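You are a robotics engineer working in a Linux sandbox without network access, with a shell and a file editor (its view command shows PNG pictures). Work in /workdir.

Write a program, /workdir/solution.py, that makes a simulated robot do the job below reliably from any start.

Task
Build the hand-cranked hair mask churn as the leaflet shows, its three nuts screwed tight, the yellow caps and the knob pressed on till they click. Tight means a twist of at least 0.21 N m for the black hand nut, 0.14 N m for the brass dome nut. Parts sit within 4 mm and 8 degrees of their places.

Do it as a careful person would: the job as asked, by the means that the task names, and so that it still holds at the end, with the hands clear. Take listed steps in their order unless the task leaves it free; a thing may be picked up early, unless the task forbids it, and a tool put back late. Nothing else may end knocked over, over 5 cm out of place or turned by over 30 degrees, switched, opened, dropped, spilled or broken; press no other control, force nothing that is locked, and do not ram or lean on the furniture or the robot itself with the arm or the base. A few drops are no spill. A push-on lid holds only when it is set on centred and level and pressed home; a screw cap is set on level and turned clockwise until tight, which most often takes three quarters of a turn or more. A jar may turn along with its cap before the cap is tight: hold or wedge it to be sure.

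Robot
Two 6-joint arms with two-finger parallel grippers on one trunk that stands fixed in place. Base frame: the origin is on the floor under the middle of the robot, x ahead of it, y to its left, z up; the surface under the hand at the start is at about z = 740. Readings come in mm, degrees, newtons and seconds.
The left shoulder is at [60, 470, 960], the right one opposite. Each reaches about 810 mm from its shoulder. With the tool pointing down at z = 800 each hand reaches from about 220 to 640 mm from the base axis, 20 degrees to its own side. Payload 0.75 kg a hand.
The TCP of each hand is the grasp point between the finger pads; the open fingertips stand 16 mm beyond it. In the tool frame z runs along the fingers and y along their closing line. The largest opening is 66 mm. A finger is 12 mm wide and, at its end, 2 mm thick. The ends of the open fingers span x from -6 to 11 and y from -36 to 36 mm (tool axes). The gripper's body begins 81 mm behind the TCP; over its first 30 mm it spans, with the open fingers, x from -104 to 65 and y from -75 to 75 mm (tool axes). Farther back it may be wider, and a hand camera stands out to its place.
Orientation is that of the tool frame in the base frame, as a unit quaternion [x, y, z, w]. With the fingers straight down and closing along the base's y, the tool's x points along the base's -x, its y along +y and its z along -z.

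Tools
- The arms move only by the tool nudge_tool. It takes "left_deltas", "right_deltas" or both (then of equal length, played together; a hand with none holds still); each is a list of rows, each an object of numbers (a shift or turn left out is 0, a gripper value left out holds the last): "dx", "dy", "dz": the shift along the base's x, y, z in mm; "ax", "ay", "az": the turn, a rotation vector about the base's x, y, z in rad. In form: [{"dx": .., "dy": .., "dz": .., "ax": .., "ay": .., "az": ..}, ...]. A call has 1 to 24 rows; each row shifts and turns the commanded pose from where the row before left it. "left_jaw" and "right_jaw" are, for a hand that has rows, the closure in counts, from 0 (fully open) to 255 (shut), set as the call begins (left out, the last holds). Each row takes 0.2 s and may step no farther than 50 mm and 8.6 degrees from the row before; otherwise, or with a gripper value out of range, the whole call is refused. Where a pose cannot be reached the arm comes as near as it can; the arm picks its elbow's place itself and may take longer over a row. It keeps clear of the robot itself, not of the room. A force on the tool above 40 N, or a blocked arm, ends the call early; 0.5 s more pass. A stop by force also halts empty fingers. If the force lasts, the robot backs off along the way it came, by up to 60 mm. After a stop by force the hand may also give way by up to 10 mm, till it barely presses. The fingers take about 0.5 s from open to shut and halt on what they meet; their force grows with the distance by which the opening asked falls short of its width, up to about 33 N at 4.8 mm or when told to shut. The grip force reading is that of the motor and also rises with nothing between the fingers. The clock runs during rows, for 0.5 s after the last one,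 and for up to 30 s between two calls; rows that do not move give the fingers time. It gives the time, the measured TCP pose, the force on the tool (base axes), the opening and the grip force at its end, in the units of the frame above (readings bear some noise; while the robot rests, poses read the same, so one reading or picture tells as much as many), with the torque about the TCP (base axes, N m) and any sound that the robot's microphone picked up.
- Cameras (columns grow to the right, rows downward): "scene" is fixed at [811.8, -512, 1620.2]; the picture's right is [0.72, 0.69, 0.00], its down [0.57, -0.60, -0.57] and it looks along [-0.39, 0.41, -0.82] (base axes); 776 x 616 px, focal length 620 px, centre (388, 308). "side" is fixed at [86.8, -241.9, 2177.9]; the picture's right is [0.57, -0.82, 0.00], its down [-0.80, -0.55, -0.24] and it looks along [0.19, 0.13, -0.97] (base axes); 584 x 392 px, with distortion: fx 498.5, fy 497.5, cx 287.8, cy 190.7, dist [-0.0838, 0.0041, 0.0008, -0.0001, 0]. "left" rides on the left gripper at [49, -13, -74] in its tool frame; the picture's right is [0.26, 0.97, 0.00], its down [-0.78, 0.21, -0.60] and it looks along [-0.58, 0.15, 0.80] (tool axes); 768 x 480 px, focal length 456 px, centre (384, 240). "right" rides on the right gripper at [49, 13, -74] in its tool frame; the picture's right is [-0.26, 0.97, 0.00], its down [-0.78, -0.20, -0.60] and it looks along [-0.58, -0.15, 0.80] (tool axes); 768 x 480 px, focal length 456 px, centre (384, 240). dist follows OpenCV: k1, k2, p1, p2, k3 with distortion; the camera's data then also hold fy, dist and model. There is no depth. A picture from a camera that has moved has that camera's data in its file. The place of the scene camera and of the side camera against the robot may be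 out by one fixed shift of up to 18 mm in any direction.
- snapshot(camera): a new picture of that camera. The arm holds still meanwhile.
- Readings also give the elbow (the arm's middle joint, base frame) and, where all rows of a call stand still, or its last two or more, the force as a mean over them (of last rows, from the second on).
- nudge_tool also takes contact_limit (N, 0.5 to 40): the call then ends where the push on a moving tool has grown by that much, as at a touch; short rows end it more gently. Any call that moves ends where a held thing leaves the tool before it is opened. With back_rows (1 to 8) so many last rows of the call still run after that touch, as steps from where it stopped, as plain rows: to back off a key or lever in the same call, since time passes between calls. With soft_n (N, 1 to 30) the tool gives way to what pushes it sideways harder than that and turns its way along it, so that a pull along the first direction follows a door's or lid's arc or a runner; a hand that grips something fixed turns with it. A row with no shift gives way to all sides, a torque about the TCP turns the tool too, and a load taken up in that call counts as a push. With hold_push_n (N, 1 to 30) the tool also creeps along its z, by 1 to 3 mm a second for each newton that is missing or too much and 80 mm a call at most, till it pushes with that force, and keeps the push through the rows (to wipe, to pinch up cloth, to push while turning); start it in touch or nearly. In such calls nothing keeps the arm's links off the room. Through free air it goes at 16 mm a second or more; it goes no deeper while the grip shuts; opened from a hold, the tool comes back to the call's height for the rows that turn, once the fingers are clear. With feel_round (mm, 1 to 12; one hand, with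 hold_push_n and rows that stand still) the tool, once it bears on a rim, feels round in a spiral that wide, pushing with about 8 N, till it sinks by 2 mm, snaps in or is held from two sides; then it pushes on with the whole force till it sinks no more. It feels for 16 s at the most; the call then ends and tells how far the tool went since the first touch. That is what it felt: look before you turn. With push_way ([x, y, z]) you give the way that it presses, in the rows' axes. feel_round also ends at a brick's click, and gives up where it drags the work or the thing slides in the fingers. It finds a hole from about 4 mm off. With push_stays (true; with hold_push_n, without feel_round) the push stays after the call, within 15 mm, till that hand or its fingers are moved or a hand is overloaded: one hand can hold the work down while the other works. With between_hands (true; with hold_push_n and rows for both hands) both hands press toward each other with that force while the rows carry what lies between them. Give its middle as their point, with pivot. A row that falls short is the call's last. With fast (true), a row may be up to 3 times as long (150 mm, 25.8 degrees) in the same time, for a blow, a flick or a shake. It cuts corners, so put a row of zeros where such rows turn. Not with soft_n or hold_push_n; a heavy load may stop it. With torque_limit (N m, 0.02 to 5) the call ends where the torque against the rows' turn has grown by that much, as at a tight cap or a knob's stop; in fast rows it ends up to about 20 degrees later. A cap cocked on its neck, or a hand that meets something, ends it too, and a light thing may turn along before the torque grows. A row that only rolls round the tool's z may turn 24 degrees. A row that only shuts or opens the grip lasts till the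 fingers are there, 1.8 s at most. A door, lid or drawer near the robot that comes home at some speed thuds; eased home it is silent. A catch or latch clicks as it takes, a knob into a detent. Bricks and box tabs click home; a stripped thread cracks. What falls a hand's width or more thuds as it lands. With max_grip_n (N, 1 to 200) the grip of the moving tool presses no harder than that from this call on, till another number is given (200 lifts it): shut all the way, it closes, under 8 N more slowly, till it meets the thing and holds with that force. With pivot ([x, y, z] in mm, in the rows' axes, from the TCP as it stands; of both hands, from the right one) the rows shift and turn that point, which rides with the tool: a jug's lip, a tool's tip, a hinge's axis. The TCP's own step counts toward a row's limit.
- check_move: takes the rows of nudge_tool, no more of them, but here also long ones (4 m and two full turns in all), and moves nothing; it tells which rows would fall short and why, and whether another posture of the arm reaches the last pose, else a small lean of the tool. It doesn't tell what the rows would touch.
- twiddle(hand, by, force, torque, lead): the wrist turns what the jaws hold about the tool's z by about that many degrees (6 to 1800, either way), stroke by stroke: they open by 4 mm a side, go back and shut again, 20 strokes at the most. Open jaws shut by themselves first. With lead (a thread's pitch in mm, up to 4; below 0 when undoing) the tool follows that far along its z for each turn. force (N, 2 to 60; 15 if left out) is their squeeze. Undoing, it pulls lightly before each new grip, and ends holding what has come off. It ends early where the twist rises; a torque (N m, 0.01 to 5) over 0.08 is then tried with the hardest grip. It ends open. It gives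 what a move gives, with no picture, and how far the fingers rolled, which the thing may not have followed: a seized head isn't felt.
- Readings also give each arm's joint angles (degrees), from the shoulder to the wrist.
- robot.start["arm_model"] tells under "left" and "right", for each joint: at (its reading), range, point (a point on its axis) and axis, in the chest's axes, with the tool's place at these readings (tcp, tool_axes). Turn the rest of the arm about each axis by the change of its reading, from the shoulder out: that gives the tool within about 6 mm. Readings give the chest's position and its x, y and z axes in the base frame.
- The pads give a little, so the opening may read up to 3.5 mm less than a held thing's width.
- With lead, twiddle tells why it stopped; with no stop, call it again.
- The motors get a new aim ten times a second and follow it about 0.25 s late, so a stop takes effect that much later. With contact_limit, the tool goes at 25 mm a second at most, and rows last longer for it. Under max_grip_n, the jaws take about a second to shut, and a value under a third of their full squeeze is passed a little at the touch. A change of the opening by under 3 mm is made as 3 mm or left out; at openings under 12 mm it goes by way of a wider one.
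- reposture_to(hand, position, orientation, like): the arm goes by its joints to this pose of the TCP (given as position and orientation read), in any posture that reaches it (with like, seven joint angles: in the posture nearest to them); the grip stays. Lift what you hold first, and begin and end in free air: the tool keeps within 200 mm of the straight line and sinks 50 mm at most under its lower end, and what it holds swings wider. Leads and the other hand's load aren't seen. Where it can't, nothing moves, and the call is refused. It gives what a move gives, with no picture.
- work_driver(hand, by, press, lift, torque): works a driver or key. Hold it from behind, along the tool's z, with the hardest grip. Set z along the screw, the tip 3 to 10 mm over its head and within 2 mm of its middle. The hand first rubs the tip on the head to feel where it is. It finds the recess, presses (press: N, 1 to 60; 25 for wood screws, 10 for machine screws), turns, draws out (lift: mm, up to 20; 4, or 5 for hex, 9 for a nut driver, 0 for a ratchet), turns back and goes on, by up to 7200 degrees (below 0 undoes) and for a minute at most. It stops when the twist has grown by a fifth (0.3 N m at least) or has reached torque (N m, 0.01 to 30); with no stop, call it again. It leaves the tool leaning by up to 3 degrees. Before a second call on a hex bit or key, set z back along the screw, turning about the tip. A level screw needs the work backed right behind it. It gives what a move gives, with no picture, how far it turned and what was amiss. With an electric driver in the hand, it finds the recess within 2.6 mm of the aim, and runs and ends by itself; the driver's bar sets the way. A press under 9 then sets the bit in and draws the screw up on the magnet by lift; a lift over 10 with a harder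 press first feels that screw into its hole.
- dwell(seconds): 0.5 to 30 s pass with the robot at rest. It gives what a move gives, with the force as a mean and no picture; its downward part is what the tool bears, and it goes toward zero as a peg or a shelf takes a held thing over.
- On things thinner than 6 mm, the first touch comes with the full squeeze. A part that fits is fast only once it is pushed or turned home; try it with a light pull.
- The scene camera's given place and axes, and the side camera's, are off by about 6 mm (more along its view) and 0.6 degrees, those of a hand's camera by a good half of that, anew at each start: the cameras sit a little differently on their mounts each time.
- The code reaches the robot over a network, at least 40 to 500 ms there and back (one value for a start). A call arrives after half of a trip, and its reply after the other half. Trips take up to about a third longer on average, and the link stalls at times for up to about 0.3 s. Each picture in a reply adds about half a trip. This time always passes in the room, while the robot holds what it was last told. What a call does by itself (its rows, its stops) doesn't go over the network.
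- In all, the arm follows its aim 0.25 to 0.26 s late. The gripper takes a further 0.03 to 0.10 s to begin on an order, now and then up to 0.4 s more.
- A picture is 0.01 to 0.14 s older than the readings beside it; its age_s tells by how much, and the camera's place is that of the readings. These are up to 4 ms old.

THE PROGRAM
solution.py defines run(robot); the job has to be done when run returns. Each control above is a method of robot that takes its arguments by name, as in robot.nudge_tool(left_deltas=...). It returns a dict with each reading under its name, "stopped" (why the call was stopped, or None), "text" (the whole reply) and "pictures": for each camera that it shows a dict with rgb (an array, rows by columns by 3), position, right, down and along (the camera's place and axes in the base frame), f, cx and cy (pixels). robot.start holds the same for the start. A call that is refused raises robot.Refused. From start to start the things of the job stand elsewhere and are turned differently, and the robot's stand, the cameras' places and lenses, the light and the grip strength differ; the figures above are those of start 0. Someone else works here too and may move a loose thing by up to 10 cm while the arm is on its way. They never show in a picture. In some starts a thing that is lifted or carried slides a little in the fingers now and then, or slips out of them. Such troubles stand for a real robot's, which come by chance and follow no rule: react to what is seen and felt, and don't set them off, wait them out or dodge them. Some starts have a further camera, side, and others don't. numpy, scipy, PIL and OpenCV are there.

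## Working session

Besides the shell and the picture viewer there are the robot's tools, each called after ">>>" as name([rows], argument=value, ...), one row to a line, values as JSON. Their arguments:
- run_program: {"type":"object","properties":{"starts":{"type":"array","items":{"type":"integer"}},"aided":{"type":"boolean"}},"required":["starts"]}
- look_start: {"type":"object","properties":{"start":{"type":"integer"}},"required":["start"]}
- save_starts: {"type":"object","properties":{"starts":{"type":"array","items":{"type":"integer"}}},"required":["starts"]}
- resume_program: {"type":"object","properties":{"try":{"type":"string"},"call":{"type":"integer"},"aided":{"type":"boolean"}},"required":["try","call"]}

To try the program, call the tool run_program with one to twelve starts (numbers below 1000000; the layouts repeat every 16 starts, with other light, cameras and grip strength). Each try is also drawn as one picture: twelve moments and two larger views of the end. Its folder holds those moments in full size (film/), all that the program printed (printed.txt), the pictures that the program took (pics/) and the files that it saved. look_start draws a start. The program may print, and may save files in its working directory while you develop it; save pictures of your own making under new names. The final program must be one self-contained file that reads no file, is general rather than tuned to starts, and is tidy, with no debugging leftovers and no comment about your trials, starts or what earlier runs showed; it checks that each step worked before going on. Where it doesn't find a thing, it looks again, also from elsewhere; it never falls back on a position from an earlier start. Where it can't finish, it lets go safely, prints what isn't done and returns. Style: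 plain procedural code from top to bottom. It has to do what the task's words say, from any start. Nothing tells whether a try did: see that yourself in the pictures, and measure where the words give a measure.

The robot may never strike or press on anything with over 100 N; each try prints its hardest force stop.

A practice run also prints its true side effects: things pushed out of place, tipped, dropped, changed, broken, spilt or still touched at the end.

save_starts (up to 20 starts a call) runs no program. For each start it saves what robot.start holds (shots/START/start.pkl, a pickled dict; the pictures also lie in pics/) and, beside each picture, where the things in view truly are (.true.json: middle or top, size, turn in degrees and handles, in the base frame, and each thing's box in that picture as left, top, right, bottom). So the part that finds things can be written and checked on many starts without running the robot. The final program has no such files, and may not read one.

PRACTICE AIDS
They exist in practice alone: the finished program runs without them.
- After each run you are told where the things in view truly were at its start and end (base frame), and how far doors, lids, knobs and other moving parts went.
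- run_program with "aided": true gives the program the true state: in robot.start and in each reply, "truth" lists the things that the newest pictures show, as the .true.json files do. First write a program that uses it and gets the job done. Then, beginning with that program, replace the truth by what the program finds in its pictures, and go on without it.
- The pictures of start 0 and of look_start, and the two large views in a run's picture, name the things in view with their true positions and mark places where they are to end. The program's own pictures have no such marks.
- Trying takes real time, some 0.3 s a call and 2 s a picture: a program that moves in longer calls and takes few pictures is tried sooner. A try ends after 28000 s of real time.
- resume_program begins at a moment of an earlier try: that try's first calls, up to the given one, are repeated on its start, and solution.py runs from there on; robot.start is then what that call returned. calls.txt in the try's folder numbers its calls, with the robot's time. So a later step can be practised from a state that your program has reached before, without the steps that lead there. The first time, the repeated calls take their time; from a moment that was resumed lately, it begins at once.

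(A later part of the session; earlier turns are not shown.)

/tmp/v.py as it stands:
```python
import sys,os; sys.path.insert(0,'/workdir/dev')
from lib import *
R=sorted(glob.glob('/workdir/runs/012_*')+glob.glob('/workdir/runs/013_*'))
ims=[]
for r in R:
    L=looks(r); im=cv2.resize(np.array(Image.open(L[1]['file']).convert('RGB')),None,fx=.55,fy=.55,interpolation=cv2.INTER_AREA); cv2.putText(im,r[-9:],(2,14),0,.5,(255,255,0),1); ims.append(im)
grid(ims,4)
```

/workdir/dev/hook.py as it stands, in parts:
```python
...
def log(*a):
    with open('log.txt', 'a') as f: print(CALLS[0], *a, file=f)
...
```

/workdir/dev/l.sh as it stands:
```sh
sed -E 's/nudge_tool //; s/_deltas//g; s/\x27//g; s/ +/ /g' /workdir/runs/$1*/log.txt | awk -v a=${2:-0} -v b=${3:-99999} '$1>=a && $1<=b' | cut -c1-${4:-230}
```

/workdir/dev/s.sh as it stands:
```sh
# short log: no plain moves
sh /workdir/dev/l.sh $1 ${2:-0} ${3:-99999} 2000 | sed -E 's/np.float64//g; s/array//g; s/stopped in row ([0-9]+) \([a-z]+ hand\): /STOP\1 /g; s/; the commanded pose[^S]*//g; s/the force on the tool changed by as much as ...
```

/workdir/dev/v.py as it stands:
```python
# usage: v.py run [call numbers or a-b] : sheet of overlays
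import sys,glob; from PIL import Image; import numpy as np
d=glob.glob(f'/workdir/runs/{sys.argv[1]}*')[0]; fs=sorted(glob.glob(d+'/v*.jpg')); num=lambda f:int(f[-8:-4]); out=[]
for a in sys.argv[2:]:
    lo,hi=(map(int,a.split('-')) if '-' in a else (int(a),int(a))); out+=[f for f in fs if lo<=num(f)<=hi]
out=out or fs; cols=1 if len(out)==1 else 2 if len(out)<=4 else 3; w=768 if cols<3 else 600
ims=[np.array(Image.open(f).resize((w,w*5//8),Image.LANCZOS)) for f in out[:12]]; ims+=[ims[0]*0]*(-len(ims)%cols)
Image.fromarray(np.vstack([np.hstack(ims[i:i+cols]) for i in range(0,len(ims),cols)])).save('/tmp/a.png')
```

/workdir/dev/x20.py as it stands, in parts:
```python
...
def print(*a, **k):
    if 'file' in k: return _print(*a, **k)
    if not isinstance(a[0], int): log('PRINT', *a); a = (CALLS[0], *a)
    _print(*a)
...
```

View /tmp/a.png

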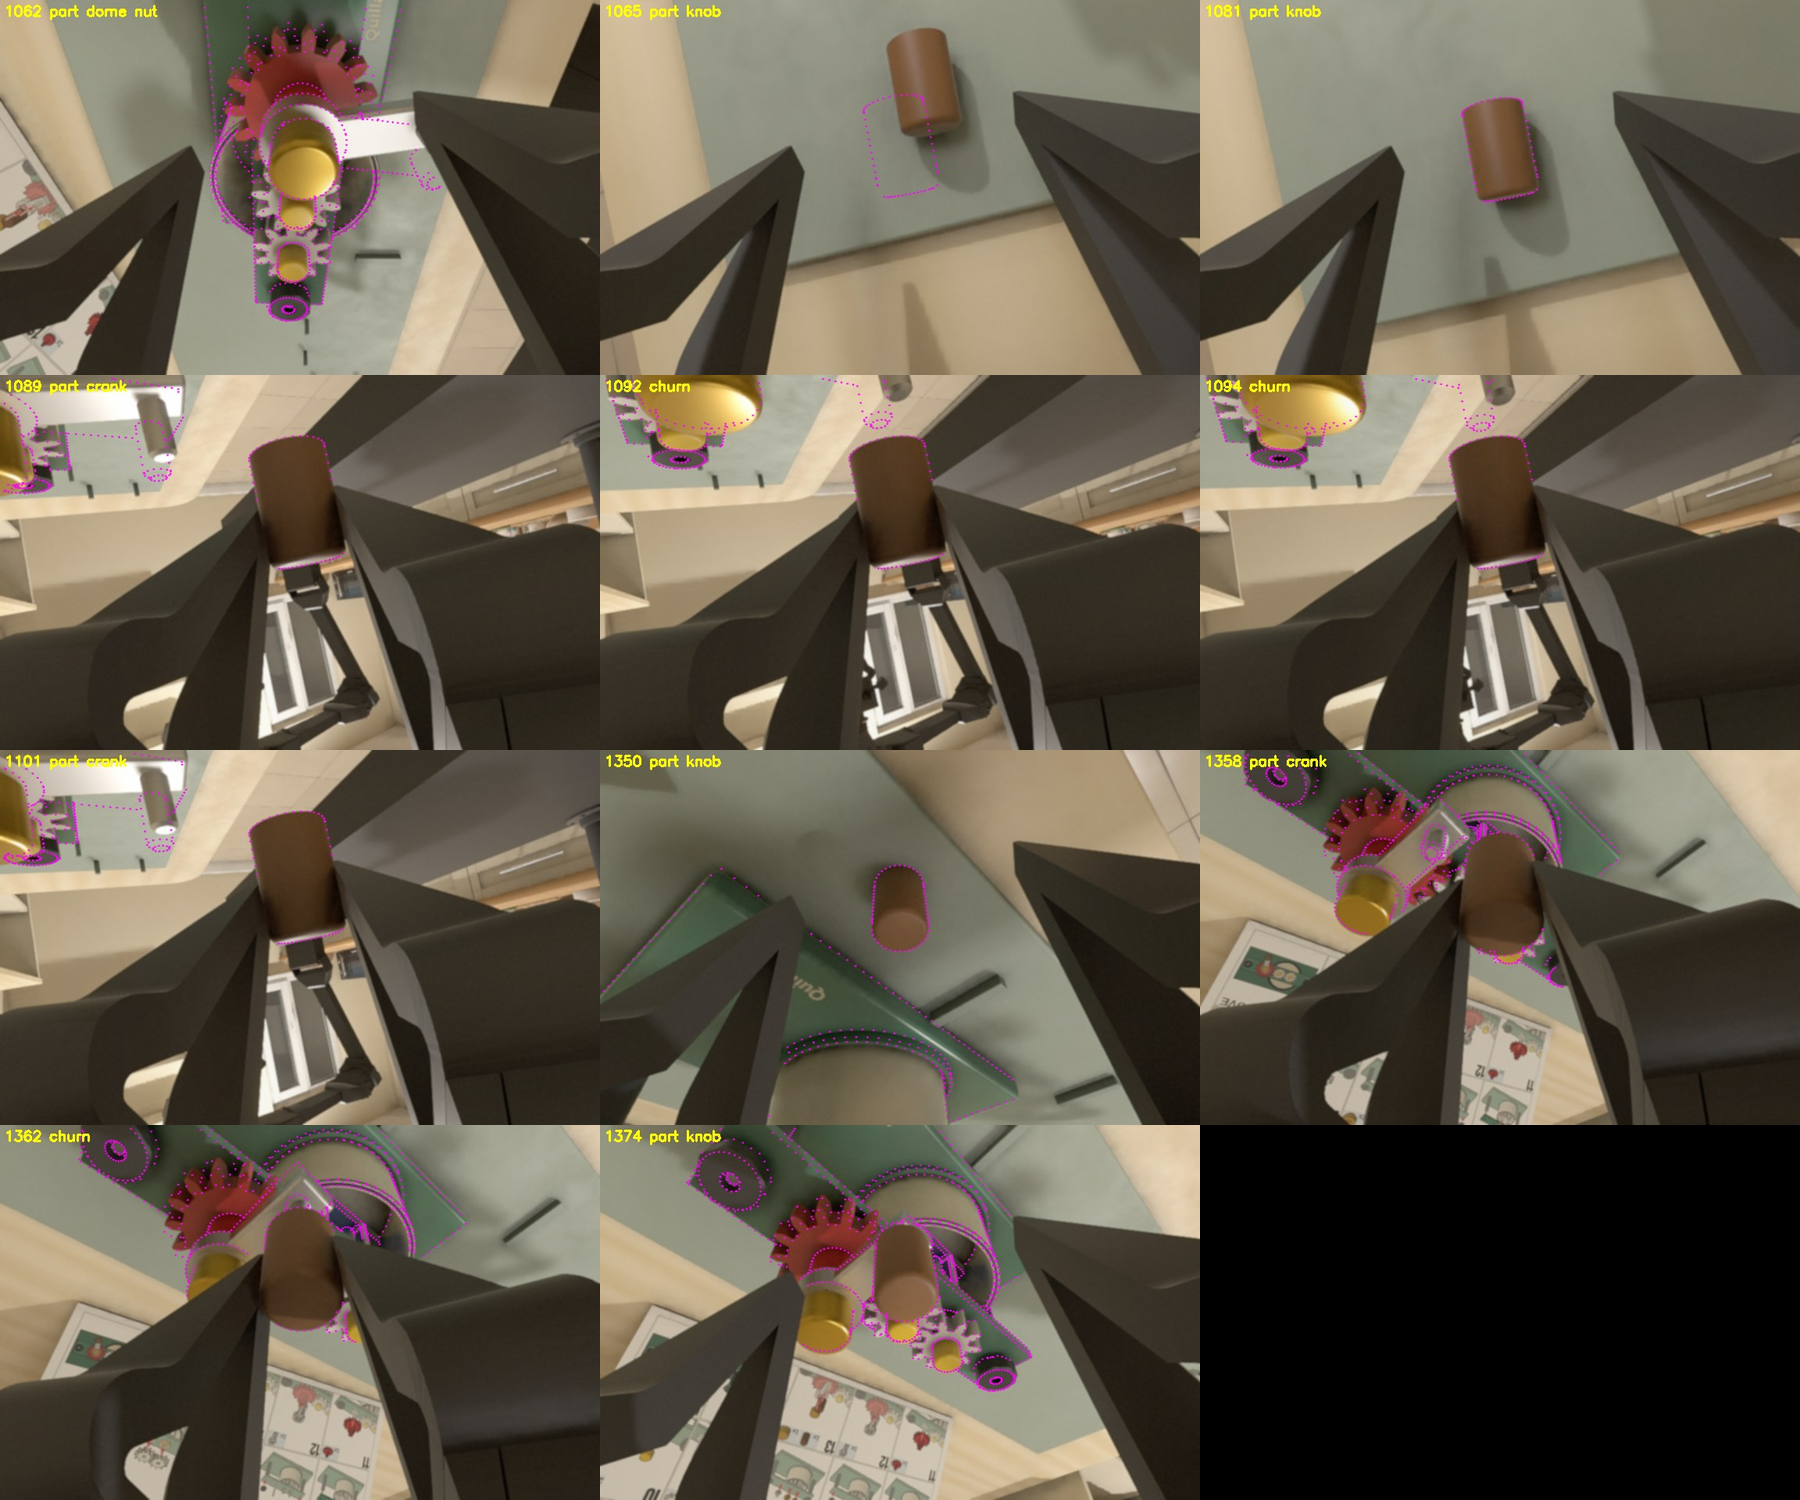

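```bash
cd /workdir; sh dev/s.sh 033_start12 294 410 215 | grep -v "^[0-9]* grip True\|churn True" | head -70; sh dev/s.sh 033_start12 875 892 200
```

```text
294 part sleeve 2 True 0.9 [-0.4 0.4 0.3] [ 0.1 0.1 -0. ] at [105.4 0.4 18.3] tool [-26.1 16.3 90.1]
294 verify sleeve 2 0.9 mine [105. 0. 59.] yaw -89.9 tilt 0.0 true [106. -0.9 59. ] yaw 1.0 tilt 0 z [ 18. 100.]
294 DONE 5 sleeve t=568 06:36
294 plan bridge [465.7 -33.1] 4.6 [(left, (4.6), tilt, 35, ([465.7, -32.9, 847.3]))]
297 part bridge True 0.84 [ 0.5 0.4 -0.3] [ 0.1 -0.1 0.1] at [ 45.5 107.5 8.3] tool [128.2 20.3 100.6]
302 {left: 1, max_grip_n: 200, left_jaw: 255} t=586 l p=[353.8 27.3 770.6] F=[-4.3 4.5 3.4] w=49.7 g=33.2 
308 hover 45 [-0. 0.7 44.8]
311 watch [ 1. -1.3 1.5] [ 0.1 -0.2 -0.1]
313 hover 45 [ 0.3 -0.4 46.3]
316 watch [-0.6 0.2 -0.8] [ 0.1 0.3 -0. ]
316 aimed bridge left [ 0.6 -0.2 46.5] mine [ 0.7 0. 182. ] yaw 0.2 tilt 0.4 true [ -0. -1. 182.] yaw 0.0 tilt 0 z [146. 218.] | host | cam [102.6 14.2 48.2]
318 lower 31 True [ 0.3 -0.5 31.8] [ 1.9 -0.8 0.8]
321 lower 0.5 False [-2.9 -3.8 19.9] [-0.4 1.1 8.4]
324 hover 45 [-0.2 0.4 46.4]
327 watch [ 0.3 0.3 -1.1] [-0.2 0.1 0.1]
333 hover 45 [ 0.3 0.1 44.6]
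336 watch [-0.1 0.1 0.6] [ 0.2 -0.1 -0.1]
336 aimed bridge left [ 0.7 -0.2 43.2] mine [ 0.6 -0.2 178.7] yaw -0.1 tilt 0.2 true [ -0. -1. 179.] yaw -1.0 tilt 0 z [143. 215.] | host | cam [103.2 13.4 47.1]
339 lower 31 True [ 1.5 -1. 29.7] [ 1.8 -1.7 -0.5]
343 lower 0.5 False [ 0.2 -1. 12.5] [-1.6 3.1 8.6]
347 hover 45 [-0.4 0.4 44.8]
350 watch [-0.5 -0.2 -0.2] [-0.1 0.1 -0. ]
350 aimed bridge left [-0.6 0.3 45.6] mine [ 2.5 0.3 181.1] yaw -0.2 tilt 3.0 true [ 2. -1. 180.] yaw -1.0 tilt 3 z [138. 222.] | host | cam [103.5 13.3 46.1]
353 lower 31 True [ 1.2 -0.6 31.2] [ 2. -0.9 0.8]
358 lower 0.5 False [-0.1 -0.3 4.3] [-8.1 6.4 2.7]
361 hover 45 [-0.2 0.6 46.3]
364 watch [ 0.4 0.1 -0. ] [-0. -0.1 0. ]
369 hover 45 [-0.3 -0.8 46.9]
372 watch [-0.2 -0.1 -0.2] [-0. 0.1 -0. ]
372 aimed bridge left [-0.2 -0.7 46.9] mine [ -1.2 -0.6 182.4] yaw -0.0 tilt 0.3 true [ -1. -2. 181.] yaw -1.0 tilt 0 z [145. 218.] | host | cam [102.6 13.6 48.3]
374 lower 31 True [-0.3 0. 30.6] [-0.9 1.5 0.1]
376 lower 0.5 False [-1.3 -2.5 20.9] [ 2.1 -1.4 10.2]
384 hover 45 [ 0.4 -0.8 43.8]
387 watch [ 0.1 -0. 0.3] [ 0.1 -0.1 -0.1]
392 hover 45 [-0.4 0.1 45.4]
395 watch [0. 0.1 0.1] [-0.1 0. 0.1]
395 aimed bridge left [-0.5 0.1 44.6] mine [ -0.7 1.3 180.1] yaw -0.0 tilt 0.3 true [ -1. 0. 180.] yaw -1.0 tilt 0 z [144. 216.] | host | cam [102.8 13.5 47.8]
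398 lower 31 True [ 0.2 1.5 30.5] [ 0.7 -1.7 0.3]
402 lower 0.5 True [1.1 1.8 0.9] [-2.5 4.4 -0.3]
408 part bridge True 0.88 [-0.1 0.6 0.1] [-0. 0.2 0. ] at [ 0.6 0.1 100.1] tool [49.2 5.4 64.4]
408 verify bridge 0.88 mine [ -0. -0. 135.5] yaw 0.1 tilt 0.0 true [ 0. 0. 135.] yaw 0.0 tilt 0 z [100. 171.]
408 DONE 6 bridge t=766 06:41
408 plan nut [465.4 -33.3] 6.1 [(right, (0.2), tilt, 10, ([324., 0., 748.])), (left, (2.9), tilt, 0, ([464.1, 71.7, 855.9]))]
408 plan nut [461.4 -5.3] 4.7 [(right, (0.2), tilt, 10, ([324., 0., 748.])), (left, (1.6), tilt, 0, ([461.2, 99.7, 855.9]))]
408 plan nut [453.4 -33.3] 5.0 [(right, (0.2), tilt, 10, ([324., 0., 748.])), (left, (1.8), tilt, 0, ([434.9, 70.1, 855.9]))]
875 churn True ((0.7), 299) [ 0. -0.4 0.4] [-0. 0. -0.] z 0.1
875 part cap 2 True 0.93 [ 0.5 0.3 -1.6] [-0. -0.1 0. ] at [ 45.4 -0.5 127.4] tool [ -9.5 -34.2 57.8]
875 part cap 2 True 0.66 [-0.5 -0.6 -0. ] [-0. -0. 0.] at [ 44.4 0.5 129. ] tool [ -9.1 -32.9 56.2]
875 verify cap 2 0.66 mine [ 44.4 0.5 136. ] yaw -117.3 tilt 0.1 true [ 45. 0. 135.] yaw -70.0 tilt 0 z [128. 143.]
875 DONE 15 cap t=1642 07:05
875 plan big gear [463.2 -34.9] 4.3 [(right, (4.3), tilt, 10, ([462.8, -79.8, 864.1]))]
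879 part big gear True 0.82 [-0.2 0.1 -0. ] [-0.1 -0.1 -0.2] at [-157.9 -100.7 -0.1] tool [-61.8 -97.7 151. ]
885 {right: 1, max_grip_n: 200, right_jaw: 255} t=1662 r p=[ 559.4 -198.7 780.6] F=[2.3 1.2 5.1] w=22.8 g=33.5 
886 PRINT Trouble: the right hand has no clear way.
889 grip True ((0.8), 287) [-0.6 -0.2 -0.1] [ 0.2 0. -0. ]
890 hover 9 [-0.1 0.8 8.4]
891 lower -1 True [-0.1 0.8 -0.1] [ 0.2 -0.3 7.5]
```

```bash
cd /workdir; sh dev/s.sh 033_start12 927 982 200 | grep -v "grip True"; sh dev/s.sh 033_start12 1105 1190 200| grep -v "grip True"
```

```text
927 churn True ((0.61), 931) [-0.9 -0.8 -0.5] [-0.1 -0.1 0.2] z -0.8
927 part big gear True 0.77 [0.4 0. 0.6] [ 0.1 -0.2 -0.6] at [-45. -0.4 116.6] tool [-34.2 19.1 72.6]
927 part big gear True 0.75 [0.6 0.3 0. ] [-0.1 -0.2 -0. ] at [-44.7 -0.6 116. ] tool [-34.6 19.3 73. ]
927 verify big gear 0.75 mine [-44.3 -0.5 138. ] yaw -0.2 tilt 0.2 true [-44. 0. 138.] yaw -180.0 tilt 0 z [116. 160.]
927 DONE 16 big gear t=1736 07:08
927 plan crank [463.1 -34.9] 1.6 [(right, (1.6), tilt, 15, ([462.5, -79.7, 897.3]))]
929 part crank True 0.71 [ 0.1 -0.2 0.1] [ 0.1 0.1 -0.7] at [-158.5 53.6 0.9] tool [58.1 15.5 59.7]
935 {right: 1, max_grip_n: 200, right_jaw: 255} t=1752 r p=[ 401.6 -194.1 764.9] F=[0.2 0.1 8.2] w=29.7 g=33.1 
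939 churn True ((0.58), 440) [0.1 0.1 0.4] [ 0. 0.1 -0.2] z -0.4
939 part big gear True 0.69 [-0.2 -0.2 0. ] [-0.3 0.2 0.4] at [-44.9 -0.4 116.1] tool [39.1 17.5 93. ]
941 hover 29 [ 0.1 -0.5 27. ]
942 churn True ((0.59), 233) [-0.3 -0.2 -0.1] [-0. 0. 0.] z -0.5
942 aimed crank right [ 0. -0.6 27.3] mine [-44.1 18.6 190.4] yaw 90.7 tilt 0.6 true [-43. 19. 189.] yaw -90.0 tilt 1 z [176. 203.] | host mine [-44.4 -0.5 138. ] yaw 0.2 tilt 0.3 true [-44. 0. 138.] 
944 lower 15 True [-0. -0.4 15.4] [0.1 0.1 2.1]
945 lower 13 True [ 0.1 -0.3 13.8] [1. 0.8 2.6]
946 lower 4 True [0.4 0.1 4.4] [0.3 0.4 0.8]
946 lower 4 True [0.4 0.1 4.4] [0.3 0.4 0.8]
947 lower 0.5 True [0.6 0.2 0.9] [1.8 1.4 5.1]
952 churn True ((0.62), 819) [ 0.4 -0.2 0.6] [-0. -0.1 0. ] z 0.1
952 part crank True 0.44 [0.3 0.6 0.2] [ 0.2 -0.7 1.1] at [-44.4 -0.3 150.2] tool [59. 13.2 61.5]
954 churn True ((0.61), 644) [-0. -0.4 -0.7] [-0.1 0.1 0. ] z -0.6
954 part crank True 0.44 [ 0.1 -0.1 0.5] [ 0.4 -0.4 -0.7] at [-45.1 -0.1 150.5] tool [ 58.1 -12. 60.6]
956 churn True ((0.63), 1060) [0.5 0.5 0.3] [ 0.1 -0.1 0.1] z -0.4
956 part crank True 0.46 [-1.7 -1.5 3.7] [-0.2 -0.7 2.1] at [-46.5 1.6 153.7] tool [43.7 28.2 59.3]
956 PRINT Trouble: the crank does not sit in its place.
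957 plan crank [463.7 -35. ] 0.2 [(right, (0.2), tilt, 15, ([463.3, -79.8, 897.7]))]
959 part crank True 0.49 [-2. 0.6 0.5] [-0.2 -0.4 -2. ] at [-45.9 3.6 154.2] tool [52.8 15.6 58. ]
963 {right: 1, max_grip_n: 200, right_jaw: 255} t=1807 r p=[456.9 -82.9 918.9] F=[-2.1 -2.6 2.6] w=30.1 g=32.8 
966 churn True ((0.58), 423) [-0.6 0.6 0.2] [ 0.1 0.1 -0.1] z -0.2
966 part big gear True 0.64 [-0.2 0.3 -0. ] [-0.1 0. 0.3] at [-44.7 -0.2 116. ] tool [38.9 16.5 94.4]
969 hover 29 [ 0.7 0. 29.2]
970 churn True ((0.52), 376) [ 0. -0.2 0.4] [-0. 0. 0.] z 0.2
970 aimed crank right [ 0.8 -0.1 28.8] mine [-44. 19.6 191.8] yaw 90.1 tilt 0.8 true [-43. 20. 191.] yaw -90.0 tilt 1 z [177. 205.] | host mine [-44.1 -0.2 138. ] yaw 0.4 tilt 0.4 true [-44. 0. 138.] 
972 lower 15 True [ 1. 0.2 15.3] [-0.2 -0.8 1. ]
973 lower 13 True [ 1.2 0.5 11.1] [0.9 1.9 1.5]
974 lower 4 True [1.7 0.4 4.9] [0.7 1.8 2.4]
974 lower 4 True [1.7 0.4 4.9] [0.7 1.8 2.4]
975 lower 0.5 True [1.7 0.5 1. ] [1.3 0.7 2. ]
980 churn True ((0.62), 868) [ 0.1 -0.6 0. ] [-0.2 -0.1 -0.1] z 0.2
980 part crank True 0.45 [-0.3 0.2 1.3] [-0.3 -0.6 0.9] at [-44.8 0.3 151.3] tool [51.6 12.6 64.6]
982 churn True ((0.61), 696) [-0. 0.7 -0.1] [0.1 0. 0.2] z 0.1
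982 part crank True 0.47 [ 1.2 -0.2 0.9] [-0.3 -0.7 -0.7] at [-45.2 -1.2 150.9] tool [56.5 -8.7 65.1]
982 part crank True 0.45 [-0.2 -0.1 -0.1] [0.2 0.3 0.1] at [-45.1 0.2 149.9] tool [56.1 -9.4 65.1]
982 verify crank 0.45 mine [-45.3 19.2 163. ] yaw 90.4 tilt 0.4 true [-44. 22. 162.] yaw -90.0 tilt 7 z [144. 179.]
982 DONE 17 crank t=1834 07:10
982 plan dome nut [463.3 -34.6] inf []
982 plan dome nut [503.3 121.4] inf []
982 plan dome nut [463.3 -78.6] 1.5 [(right, (1.5), tilt, 0, ([ 463.3, -123.6, 908.1]))]
1105 {right: 24, torque_limit: 0.22} t=2067 r p=[ 455.3 -138.5 927. ] F=[-3.8 -2.4 -3.4] w=19.9 g=30.5 STOP12 the torque grew by the amount asked
1105 roll 7.6 [ 0. 0. -0. -0.1 0.5] M [0.18, -0.32, -0.04] tilt 1.5 False
1109 churn True ((0.68), 886) [0.3 0.3 0.8] [-0.1 -0.1 0.1] z 0.2
1109 part dome nut True 0.79 [-0. -0.2 0.6] [-0.1 0.1 -0. ] at [-45.2 0. 160.6] tool [ 7.7 14.2 48. ]
1109 verify dome nut 0.79 mine [-45.1 -0. 168.5] yaw 122.6 tilt 0.0
1109 DONE 18 dome nut t=2071 07:21
1109 plan knob [459.8 -81.2] 4.5 [(right, (4.5), tilt, 60, ([ 412.9, -124.4, 908.2]))]
1112 part knob True 0.82 [-2. -5.8 -0.7] [ 0.9 0.1 -0.5] at [-297.4 74.8 9.5] tool [-28.4 32.5 25.4]
1116 {right: 1, max_grip_n: 200, right_jaw: 255} t=2084 r p=[ 374.7 -350.7 767.7] F=[-0.8 -0.6 1.7] w=21.0 g=33.1 
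1120 churn False ((0.62), 31) [-0. -0. -0.2] [0.1 0.1 0. ] z 0.0
1120 PRINT Trouble: the churn is not where it was.
1150 hover 9 [ 0.1 -0.6 8.4]
1152 lower -1 True [-0.3 -1.3 -3.5] [-3. -3. 2.6]
1157 plan knob [459.8 -81.3] 6.1 [(right, (6.1), tilt, 50, ([ 413.4, -124.6, 907.7]))]
1157 plan knob [499.8 122.7] 5.1 [(right, (5.1), tilt, 50, ([447.8, 86.1, 907.7]))]
1160 part knob True 0.8 [-0.2 0.2 -0.9] [-0.7 -0. 0.2] at [-70.2 114.8 10.3] tool [-27.3 33.2 28.6]
1165 {right: 1, max_grip_n: 200, right_jaw: 255} t=2203 r p=[ 335.2 -171.4 764.6] F=[-2.1 -1.3 1.7] w=21.0 g=33.0 
1170 churn True ((0.63), 119) [ 0.2 -0.2 0.4] [ 0.1 0. -0.3] z 0.1
1170 part crank True 0.45 [0.5 0.2 0.1] [ 0. -0.4 0.6] at [-44.9 -0.2 150. ] tool [59.7 43. 61.7]
1172 hover 24 [-0.7 -0.1 24.6]
1173 churn True ((0.59), 180) [-0.2 0.2 0.4] [ 0. -0. -0.] z 0.5
1174 hover 24 [-0.7 0.2 25.2]
1175 churn True ((0.63), 177) [ 0.3 -0.2 -0.3] [-0. -0. -0.1] z 0.2
1175 aimed knob right [-0.5 0.2 25.6] mine [-46.1 44.2 201.5] yaw 90.6 tilt 0.7 | host mine [-45.3 18.9 163. ] yaw 91.0 tilt 0.3 true [-45.7 19.4 163. ] yaw -90.0 tilt 3 z [148. 177.] | cam [-70.3 -54
1177 lower 10 True [ 0.5 0.8 10.2] [1. 0.1 1.9]
1178 lower 0.5 True [1.3 1.1 1.3] [0.5 0.5 2.2]
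1179 {right: 10} t=2232 r p=[ 407.9 -133.4 928.4] F=[ 5. 3.7 22.2] w=21.0 g=33.1 heard: snap
1179 bear 24 [-47.6 46.9 154.8] [ 5. 3.7 22.2]
1180 shifted [ 0.8 0.6 -1.1]
1185 churn True ((0.82), 395) [ 0.1 -1.2 1.2] [-0.3 -0. 0.1] z 1.4
1185 part knob True 0.47 [-0.5 -0.8 -0.7] [ 0.5 -0.6 0. ] at [-45.8 45.5 159.3] tool [-43. 42.3 50.1]
1185 part knob True 0.41 [-1.8 1.1 0. ] [ 0.2 -0.1 0. ] at [-44. 46.9 160. ] tool [-44. 44.4 49.4]
1185 verify knob 0.41 mine [-44. 46.9 176. ] yaw 89.7 tilt 0.2
1185 DONE 19 knob t=2238 07:26
1187 PRINT The churn is built.
```

```bash
cd /workdir; sh dev/s.sh 033_start5 308 456 190 | grep -E "plan|aimed|lower|bear|roll|part nut|verify|STOP" | cut -c1-170; sh dev/s.sh 033_start5 940 1062 190 | grep -E "plan|aimed|lower|bear|roll|part dome|verify|STOP" | cut -c1-170
```

```text
308 verify bridge 0.85 mine [ 0. 0. 135.5] yaw 0.4 tilt 0.0 true [ 1. -1. 135.] yaw 0.0 tilt 0 z [100. 171.]
308 plan nut [466.3 -24. ] 5.8 [(right, (0.4), tilt, 5, ([320., 0., 748.])), (left, (2.3), tilt, 0, ([466.2, 81.1, 856.1]))]
312 part nut True 0.78 [-0.3 -0.8 0. ] [-0.1 0. 0.1] at [-157.2 114.7 0.5] tool [-13.7 -1.5 35.8]
322 lower -1 True [-1.3 -0.4 0. ] [-0.9 -2.7 5.3]
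331 part nut True 0.71 [-0.4 0.3 0.7] [-0.1 -0.2 0.2] at [ 23.1 147.1 1.1] tool [-4.7 9.7 39.6]
348 aimed nut left [-0.3 -0.1 18.6] mine [104.7 0.2 134.6] yaw -45.3 tilt 0.3 | host | cam [25.9 45.7 92.7]
350 lower 7 False [-0.3 -0.1 11.4] [-0.3 0.6 8.7]
356 aimed nut left [-0.2 0.8 18.4] mine [105.4 0.7 134.4] yaw -44.9 tilt 0.2 | host | cam [26.1 46.5 92.3]
358 lower 7 True [-0.5 1. 8.4] [-8.3 7.5 3.1]
358 lower 7 True [-0.5 1. 8.4] [-8.3 7.5 3.1]
359 bear 3 [105.4 1. 116.7] [-2.3 1.1 7.6]
360 roll 146.9 [ 0.2 0.3 -0.4 -0.1 -0.2] M [-0.18, 0.17, 0.02] tilt 0.7 True
363 roll -298.8 [-0. 0.2 0.3 -0. 0.1] M [-0.04, 0.06, -0.01] tilt 0.3 True
364 part nut True 0.82 [-0.3 -0.5 -0. ] [ 0. 0.1 -1.3] at [105.1 -0.1 115.4] tool [-2. -0.6 14.1]
371 roll 279.2 [-0.2 0.2 -0.1 0.3 0.1] M [-0.09, -0.19, 0.06] tilt 0.5 True
373 roll -279.3 [ 0. 0.5 -0.9 -0.2 0.8] M [0.07, 0.1, 0.0] tilt 0.4 True
374 part nut True 0.85 [ 0.1 -0.1 -0.8] [ 0. 0.1 -3.9] at [105.2 -0.1 114.4] tool [-0.1 -0.1 13. ]
381 roll 279.3 [-0.1 0.3 -0.5 0.1 0.4] M [-0.09, 0.14, 0.03] tilt 0.3 True
383 roll -279.9 [ 0.1 0.1 0.1 -0.1 -0.2] M [0.0, 0.05, 0.01] tilt 0.3 True
384 part nut True 0.86 [-0. 0.1 -0.9] [ 0. 0.1 -8.1] at [105.1 -0.2 113.6] tool [-1.9 0. 15.4]
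390 roll 279.4 [-0.1 0.1 0.1 0.1 0. ] M [0.12, 0.16, 0.04] tilt 0.8 True
392 roll -278.9 [ 0.3 0. 0.4 -0. -0.1] M [0.16, 0.08, -0.03] tilt 1.1 True
393 part nut True 0.87 [ 0. 0.2 -1. ] [ 0.1 0.1 -8.1] at [105.1 -0.1 112.6] tool [-3.1 -0.5 13.3]
399 roll 279.4 [-0.1 0.5 -0.8 0.2 0.3] M [0.0, 0.15, 0.05] tilt 0.6 True
401 roll -279.5 [ 0.2 0.1 0.6 -0.2 -0.4] M [-0.13, -0.04, -0.01] tilt 1.1 True
402 part nut True 0.87 [ 0. 0. -1.1] [ 0. 0.1 -1.5] at [104.9 -0.1 111.7] tool [-2.7 -1.7 12.8]
409 roll 279.4 [-0. 0.1 0. -0. -0. ] M [0.09, 0.13, 0.05] tilt 0.4 True
411 roll -278.8 [ 0. 0.1 0.1 0.1 -0.1] M [-0.18, -0.1, 0.02] tilt 0.8 True
412 part nut True 0.87 [-0.2 0.1 -1. ] [ 0.1 0.1 -10. ] at [104.9 0. 110.5] tool [-1.3 -1.5 13.5]
418 roll 279.0 [-0.1 0.1 -0. -0.1 -0.1] M [-0.18, 0.04, 0.06] tilt 0.2 True
420 roll -279.2 [ 0.1 0.2 -0.2 -0. 0.1] M [0.0, -0.05, -0.07] tilt 0.3 True
421 part nut True 0.89 [ 0.2 -0.1 -0.9] [ 0. 0.1 -8.6] at [105. 0.1 109.7] tool [-0.3 -0.9 15.4]
428 roll 279.6 [-0.1 1. -1.7 0.6 1.5] M [0.15, 0.08, 0.0] tilt 0.8 True
430 roll -278.5 [-0.2 -0.1 1.2 -0.7 -1.2] M [-0.02, 0.11, -0.04] tilt 0.2 True
431 part nut True 0.89 [ 0.1 -0.1 -0.6] [0.1 0.1 7. ] at [104.7 1.1 108.6] tool [ 2.4 0.9 14.9]
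437 {left: 18, torque_limit: 0.12} t=812 l p=[465.8 77.6 875.9] F=[-4.7 3.9 -1.3] w=29.1 g=8.7 STOP8 the torque grew by the amount asked
437 roll 93.8 [-0. 0.4 -0.9 0.1 0.3] M [-0.04, -0.14, -0.05] tilt 0.3 False
440 roll 41.2 [ 0. 0.2 -0.4 -0.3 0.4] M [-0.12, -0.21, 0.53] tilt 0.6 True
442 roll -137.3 [-0. 0.2 -1.5 0.6 1.4] M [-0.14, -0.09, -0.02] tilt 0.9 True
443 part nut True 0.72 [-0.1 0.2 -0.4] [-0. 0. -4.7] at [104.8 1. 108.3] tool [-2.3 0.4 22.4]
449 {left: 18, torque_limit: 0.12} t=839 l p=[464.3 78.2 874.7] F=[-5.1 6. -4.3] w=29.4 g=11.1 STOP2 the torque grew by the amount asked
449 roll 3.8 [-0. 0.1 -0.2 -0. 0.2] M [-0.15, -0.13, -0.17] tilt 0.8 False
451 {left: 24, torque_limit: 0.3} t=842 l p=[464.4 78.2 874.6] F=[ 3.5 -2.2 2. ] w=28.8 g=31.1 STOP5 the torque grew by the amount asked
451 roll 0.3 [ 0. 0.2 -0.3 -0.1 0.3] M [-0.05, 0.41, 0.0] tilt 0.8 False
455 part nut True 0.63 [-0.6 0.2 -0.9] [-0. -0.4 -0.6] at [105.2 0.6 107.1] tool [-0.5 -1.9 51.1]
455 verify nut 0.63 mine [105. -0. 116.] yaw 128.9 tilt 0.0
455 plan nut 2 [465.7 -24.9] 5.4 [(right, (1.9), tilt, -30, ([ 330., -202., 748.])), (right, (0.5), tilt, 0, ([ 464.8, -130. , 858.2]))]
941 part dome nut True 0.85 [-0.3 -0.1 0.4] [-0.1 0.1 -0. ] at [-236.6 -15.5 0.1] tool [-10.1 -2. 33.9]
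956 aimed dome nut right [-0.4 0.5 20.1] mine [-44.6 0.5 188.6] yaw -75.0 tilt 0.3 | host | cam [-27.5 46.2 95.7]
960 lower 7 False [0.1 0.1 9.6] [ 0.5 0.2 14.8]
967 aimed dome nut right [-0.3 -0.3 19.3] mine [-45.3 0.2 187.8] yaw -74.9 tilt 0.2 | host | cam [-26.8 45.8 96.4]
970 lower 7 False [-0.8 0.4 9.8] [ 2.2 1.1 13.5]
978 aimed dome nut right [-0.9 0.1 19.1] mine [-44.8 -0.3 187.6] yaw -74.9 tilt 0.2 | host | cam [-26.8 45.9 97. ]
981 lower 7 True [0.3 0.4 9.3] [ 0.7 1.2 12.1]
984 lower 7 True [0.3 0.4 9.2] [ 1.1 1.4 14.6]
985 bear 3 [-44.6 -0.1 169.5] [-4.9 -3.1 4.9]
986 roll 145.3 [ 0.1 0.3 -0.4 -0.2 0.3] M [0.21, 0.0, 0.04] tilt 0.9 True
989 roll -299.5 [-0.1 0.4 -0.3 -0.1 0.3] M [0.05, -0.06, 0.04] tilt 1.7 True
990 part dome nut True 0.88 [0.4 0.3 0.1] [ 0.1 -0. -0.1] at [-44.2 -0.9 169.8] tool [ 0.7 1.2 14.3]
997 roll 279.2 [ 0.2 0.1 0.1 -0.1 0.1] M [0.01, 0.09, -0.01] tilt 0.2 True
999 roll -279.2 [-0.2 0. -0. 0.1 0.1] M [-0.17, 0.1, -0.01] tilt 0.3 True
1000 part dome nut True 0.86 [-0.1 -0.3 -0.9] [ 0.1 -0. -0. ] at [-44.3 -0.8 168.6] tool [ 0.2 0.6 18.6]
1002 roll 278.8 [ 0.1 0.2 -0.1 0.1 0.2] M [0.12, 0.0, 0.06] tilt 0.4 True
1004 roll -278.7 [ 0. 0. 0.3 -0.1 -0.2] M [0.11, -0.12, -0.02] tilt 0.5 True
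1005 part dome nut True 0.88 [ 0. 0.4 -1. ] [ 0.1 -0. -0.3] at [-44.2 -0.9 167.8] tool [ 0.8 1.1 15.9]
1012 roll 279.5 [-0. 0.3 -0.3 0.2 0.4] M [0.0, 0.18, 0.02] tilt 0.5 True
1014 roll -279.4 [-0.1 0.1 0.5 0. -0.2] M [0.14, -0.11, -0.02] tilt 0.9 True
1015 part dome nut True 0.86 [ 0.1 -0.3 -1.2] [ 0. 0. -0.2] at [-44.4 -0.5 166.4] tool [ 1.8 0.5 17.6]
1017 roll 279.1 [-0. 0.2 -0.4 -0.1 0.2] M [0.05, -0.16, 0.05] tilt 0.9 True
1019 roll -278.6 [ 0. 0. 0.6 -0.2 -0.6] M [-0.04, 0.01, 0.01] tilt 1.0 True
1020 part dome nut True 0.85 [-0.3 0.1 -1.1] [ 0.1 0. -0.3] at [-44.2 -0.7 165.7] tool [ 0.5 0.8 15.6]
1027 roll 279.4 [ 0.2 0.4 -0.5 -0.2 0.4] M [0.08, 0.0, 0.04] tilt 0.3 True
1029 roll -280.0 [-0.1 -0. 1. 0. -0.6] M [0.07, -0.13, -0.01] tilt 0.6 True
1030 part dome nut True 0.79 [ 0.7 -0.1 -0.5] [ 0.1 -0. -0.3] at [-44.2 -0.9 165. ] tool [ 2.5 1.2 13.9]
1037 roll 279.8 [ 0.2 0.1 -0. -0. 0.1] M [-0.15, 0.15, 0.02] tilt 0.4 True
1039 roll -279.7 [-0. -0. 0.7 -0.2 -0.6] M [0.05, -0.15, 0.05] tilt 0.5 True
1040 part dome nut True 0.79 [-0.3 0.3 -0.8] [ 0.1 0. -0.4] at [-44.1 -0.9 164.1] tool [ 0.7 1.5 14.8]
1046 roll 279.5 [ 0.2 0.1 0.2 -0.3 -0.2] M [0.1, -0.17, 0.05] tilt 0.6 True
1048 roll -279.5 [-0.2 0. 0.2 0.2 -0. ] M [-0.11, 0.08, -0.02] tilt 0.8 True
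1049 part dome nut True 0.77 [-0. -0.2 -1.2] [ 0.1 0. -0.5] at [-44.1 -0.9 163. ] tool [ 1.7 0.3 15.6]
1056 {right: 18, torque_limit: 0.12} t=2006 r p=[ 462.7 -124.7 928.9] F=[-1.3 -2. -1. ] w=21.4 g=9.0 STOP7 the torque grew by the amount asked
1056 roll 77.9 [-0.5 0.1 0.2 -0.3 0.9] M [-0.09, 0.16, -0.06] tilt 0.5 False
1058 {right: 24, torque_limit: 0.22} t=2012 r p=[ 462.4 -127. 929.1] F=[-3.9 -2.8 -0.7] w=19.2 g=27.9 STOP17 the torque grew by the amount asked
1058 roll 12.1 [-0.1 -0.1 0.1 -0.3 0.4] M [0.12, -0.2, 0.07] tilt 1.0 False
1062 part dome nut True 0.89 [0.1 0.9 0.9] [-0.1 0. -0. ] at [-44.1 -0.1 160.9] tool [ 8.1 8.7 34.8]
1062 verify dome nut 0.89 mine [-45. -0. 168.5] yaw 138.0 tilt 0.0
1062 plan knob [462.7 -72.4] 4.3 [(right, (4.3), tilt, 50, ([ 414.8, -113.8, 907.8]))]
```

```bash
cd /workdir; head -5 runs/033_start12/calls.txt; python3 - <<'E'
import re
tot=0;n=0;last=0;gaps=0;big=[]
for l in open('/workdir/runs/033_start12/log.txt'):
    m=re.match(r"(\d+)\s+nudge_tool (\{.*?\}) t=(\d+)",l)
    if m:
        d=eval(m[2]); r=max(v for k,v in d.items() if k.endswith('deltas')); tot+=r*.2; n+=1
        g=int(m[3])-last-r*.2-.5; last=int(m[3]); gaps+=g
        if g>6: big.append((int(m[1]),round(g)))
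print(n,tot,n*.5,gaps,last,sum(g for _,g in big)); print(big)
E
ls runs/033_start12/pics | wc -l; python3 dev/v.py 033_start12 929 952 954 1109
```

```text
1 4.6 s nudge_tool
2 9.4 s nudge_tool
3 12.1 s nudge_tool
4 12.1 s snapshot
5 15.6 s nudge_tool
999 1454.3999999999999 499.5 293.09999999999957 2247 52
[(47, 31), (409, 10), (983, 11)]
384
```

View /tmp/a.png

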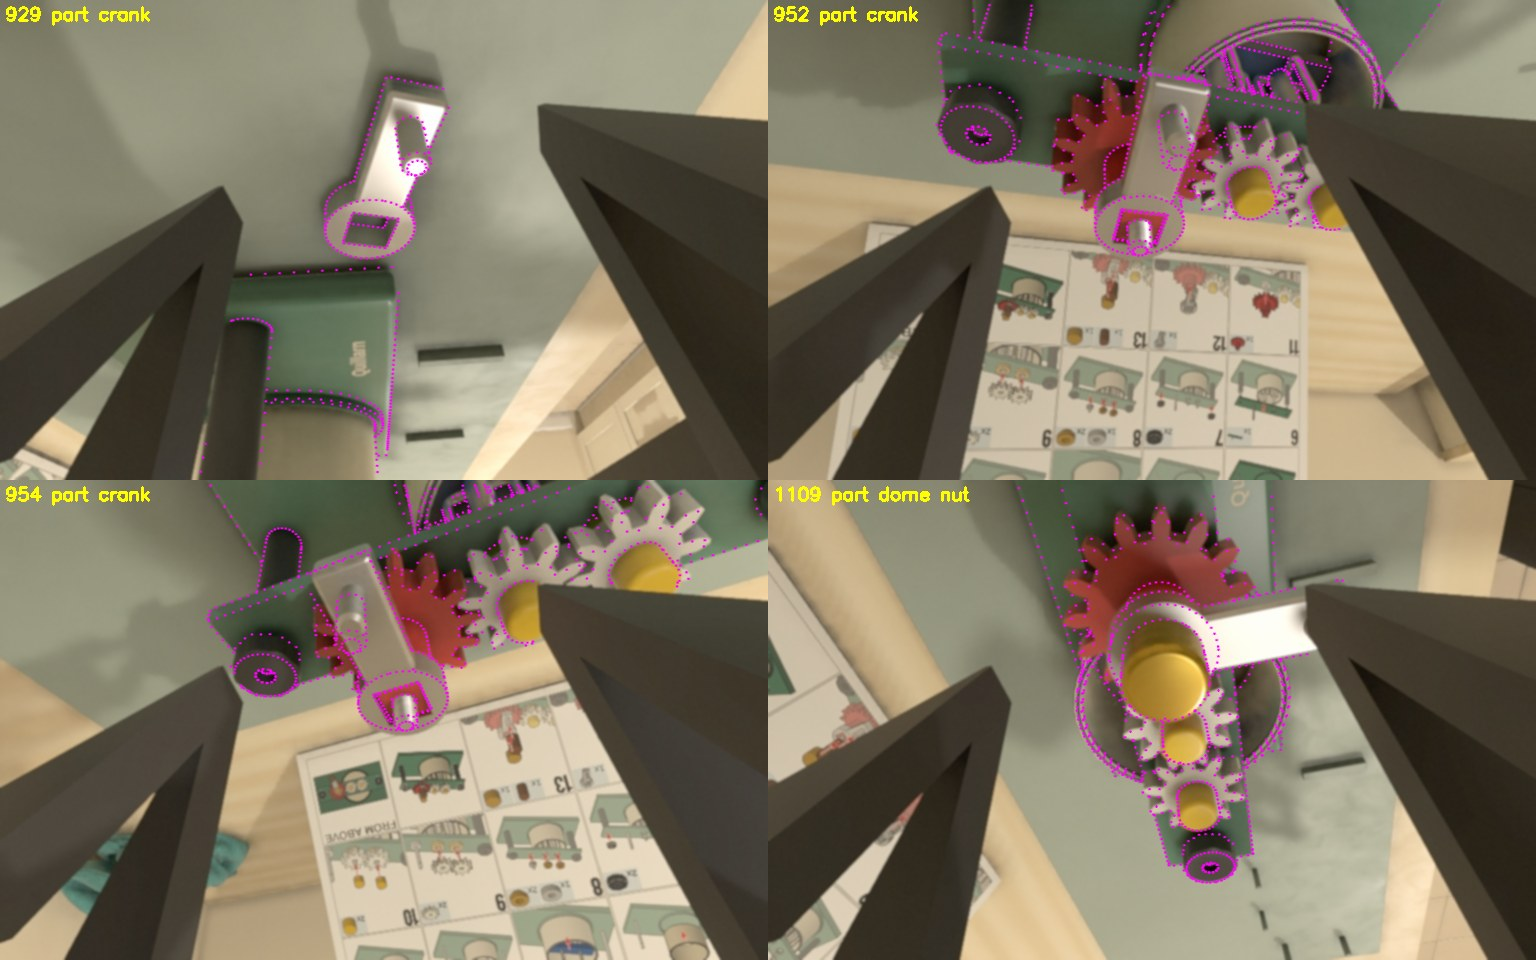

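```bash
cd /workdir; python3 dev/v.py 033_start5 898 906 924 950-956 990 1005 1020 1040
```

```text
(no output)
```

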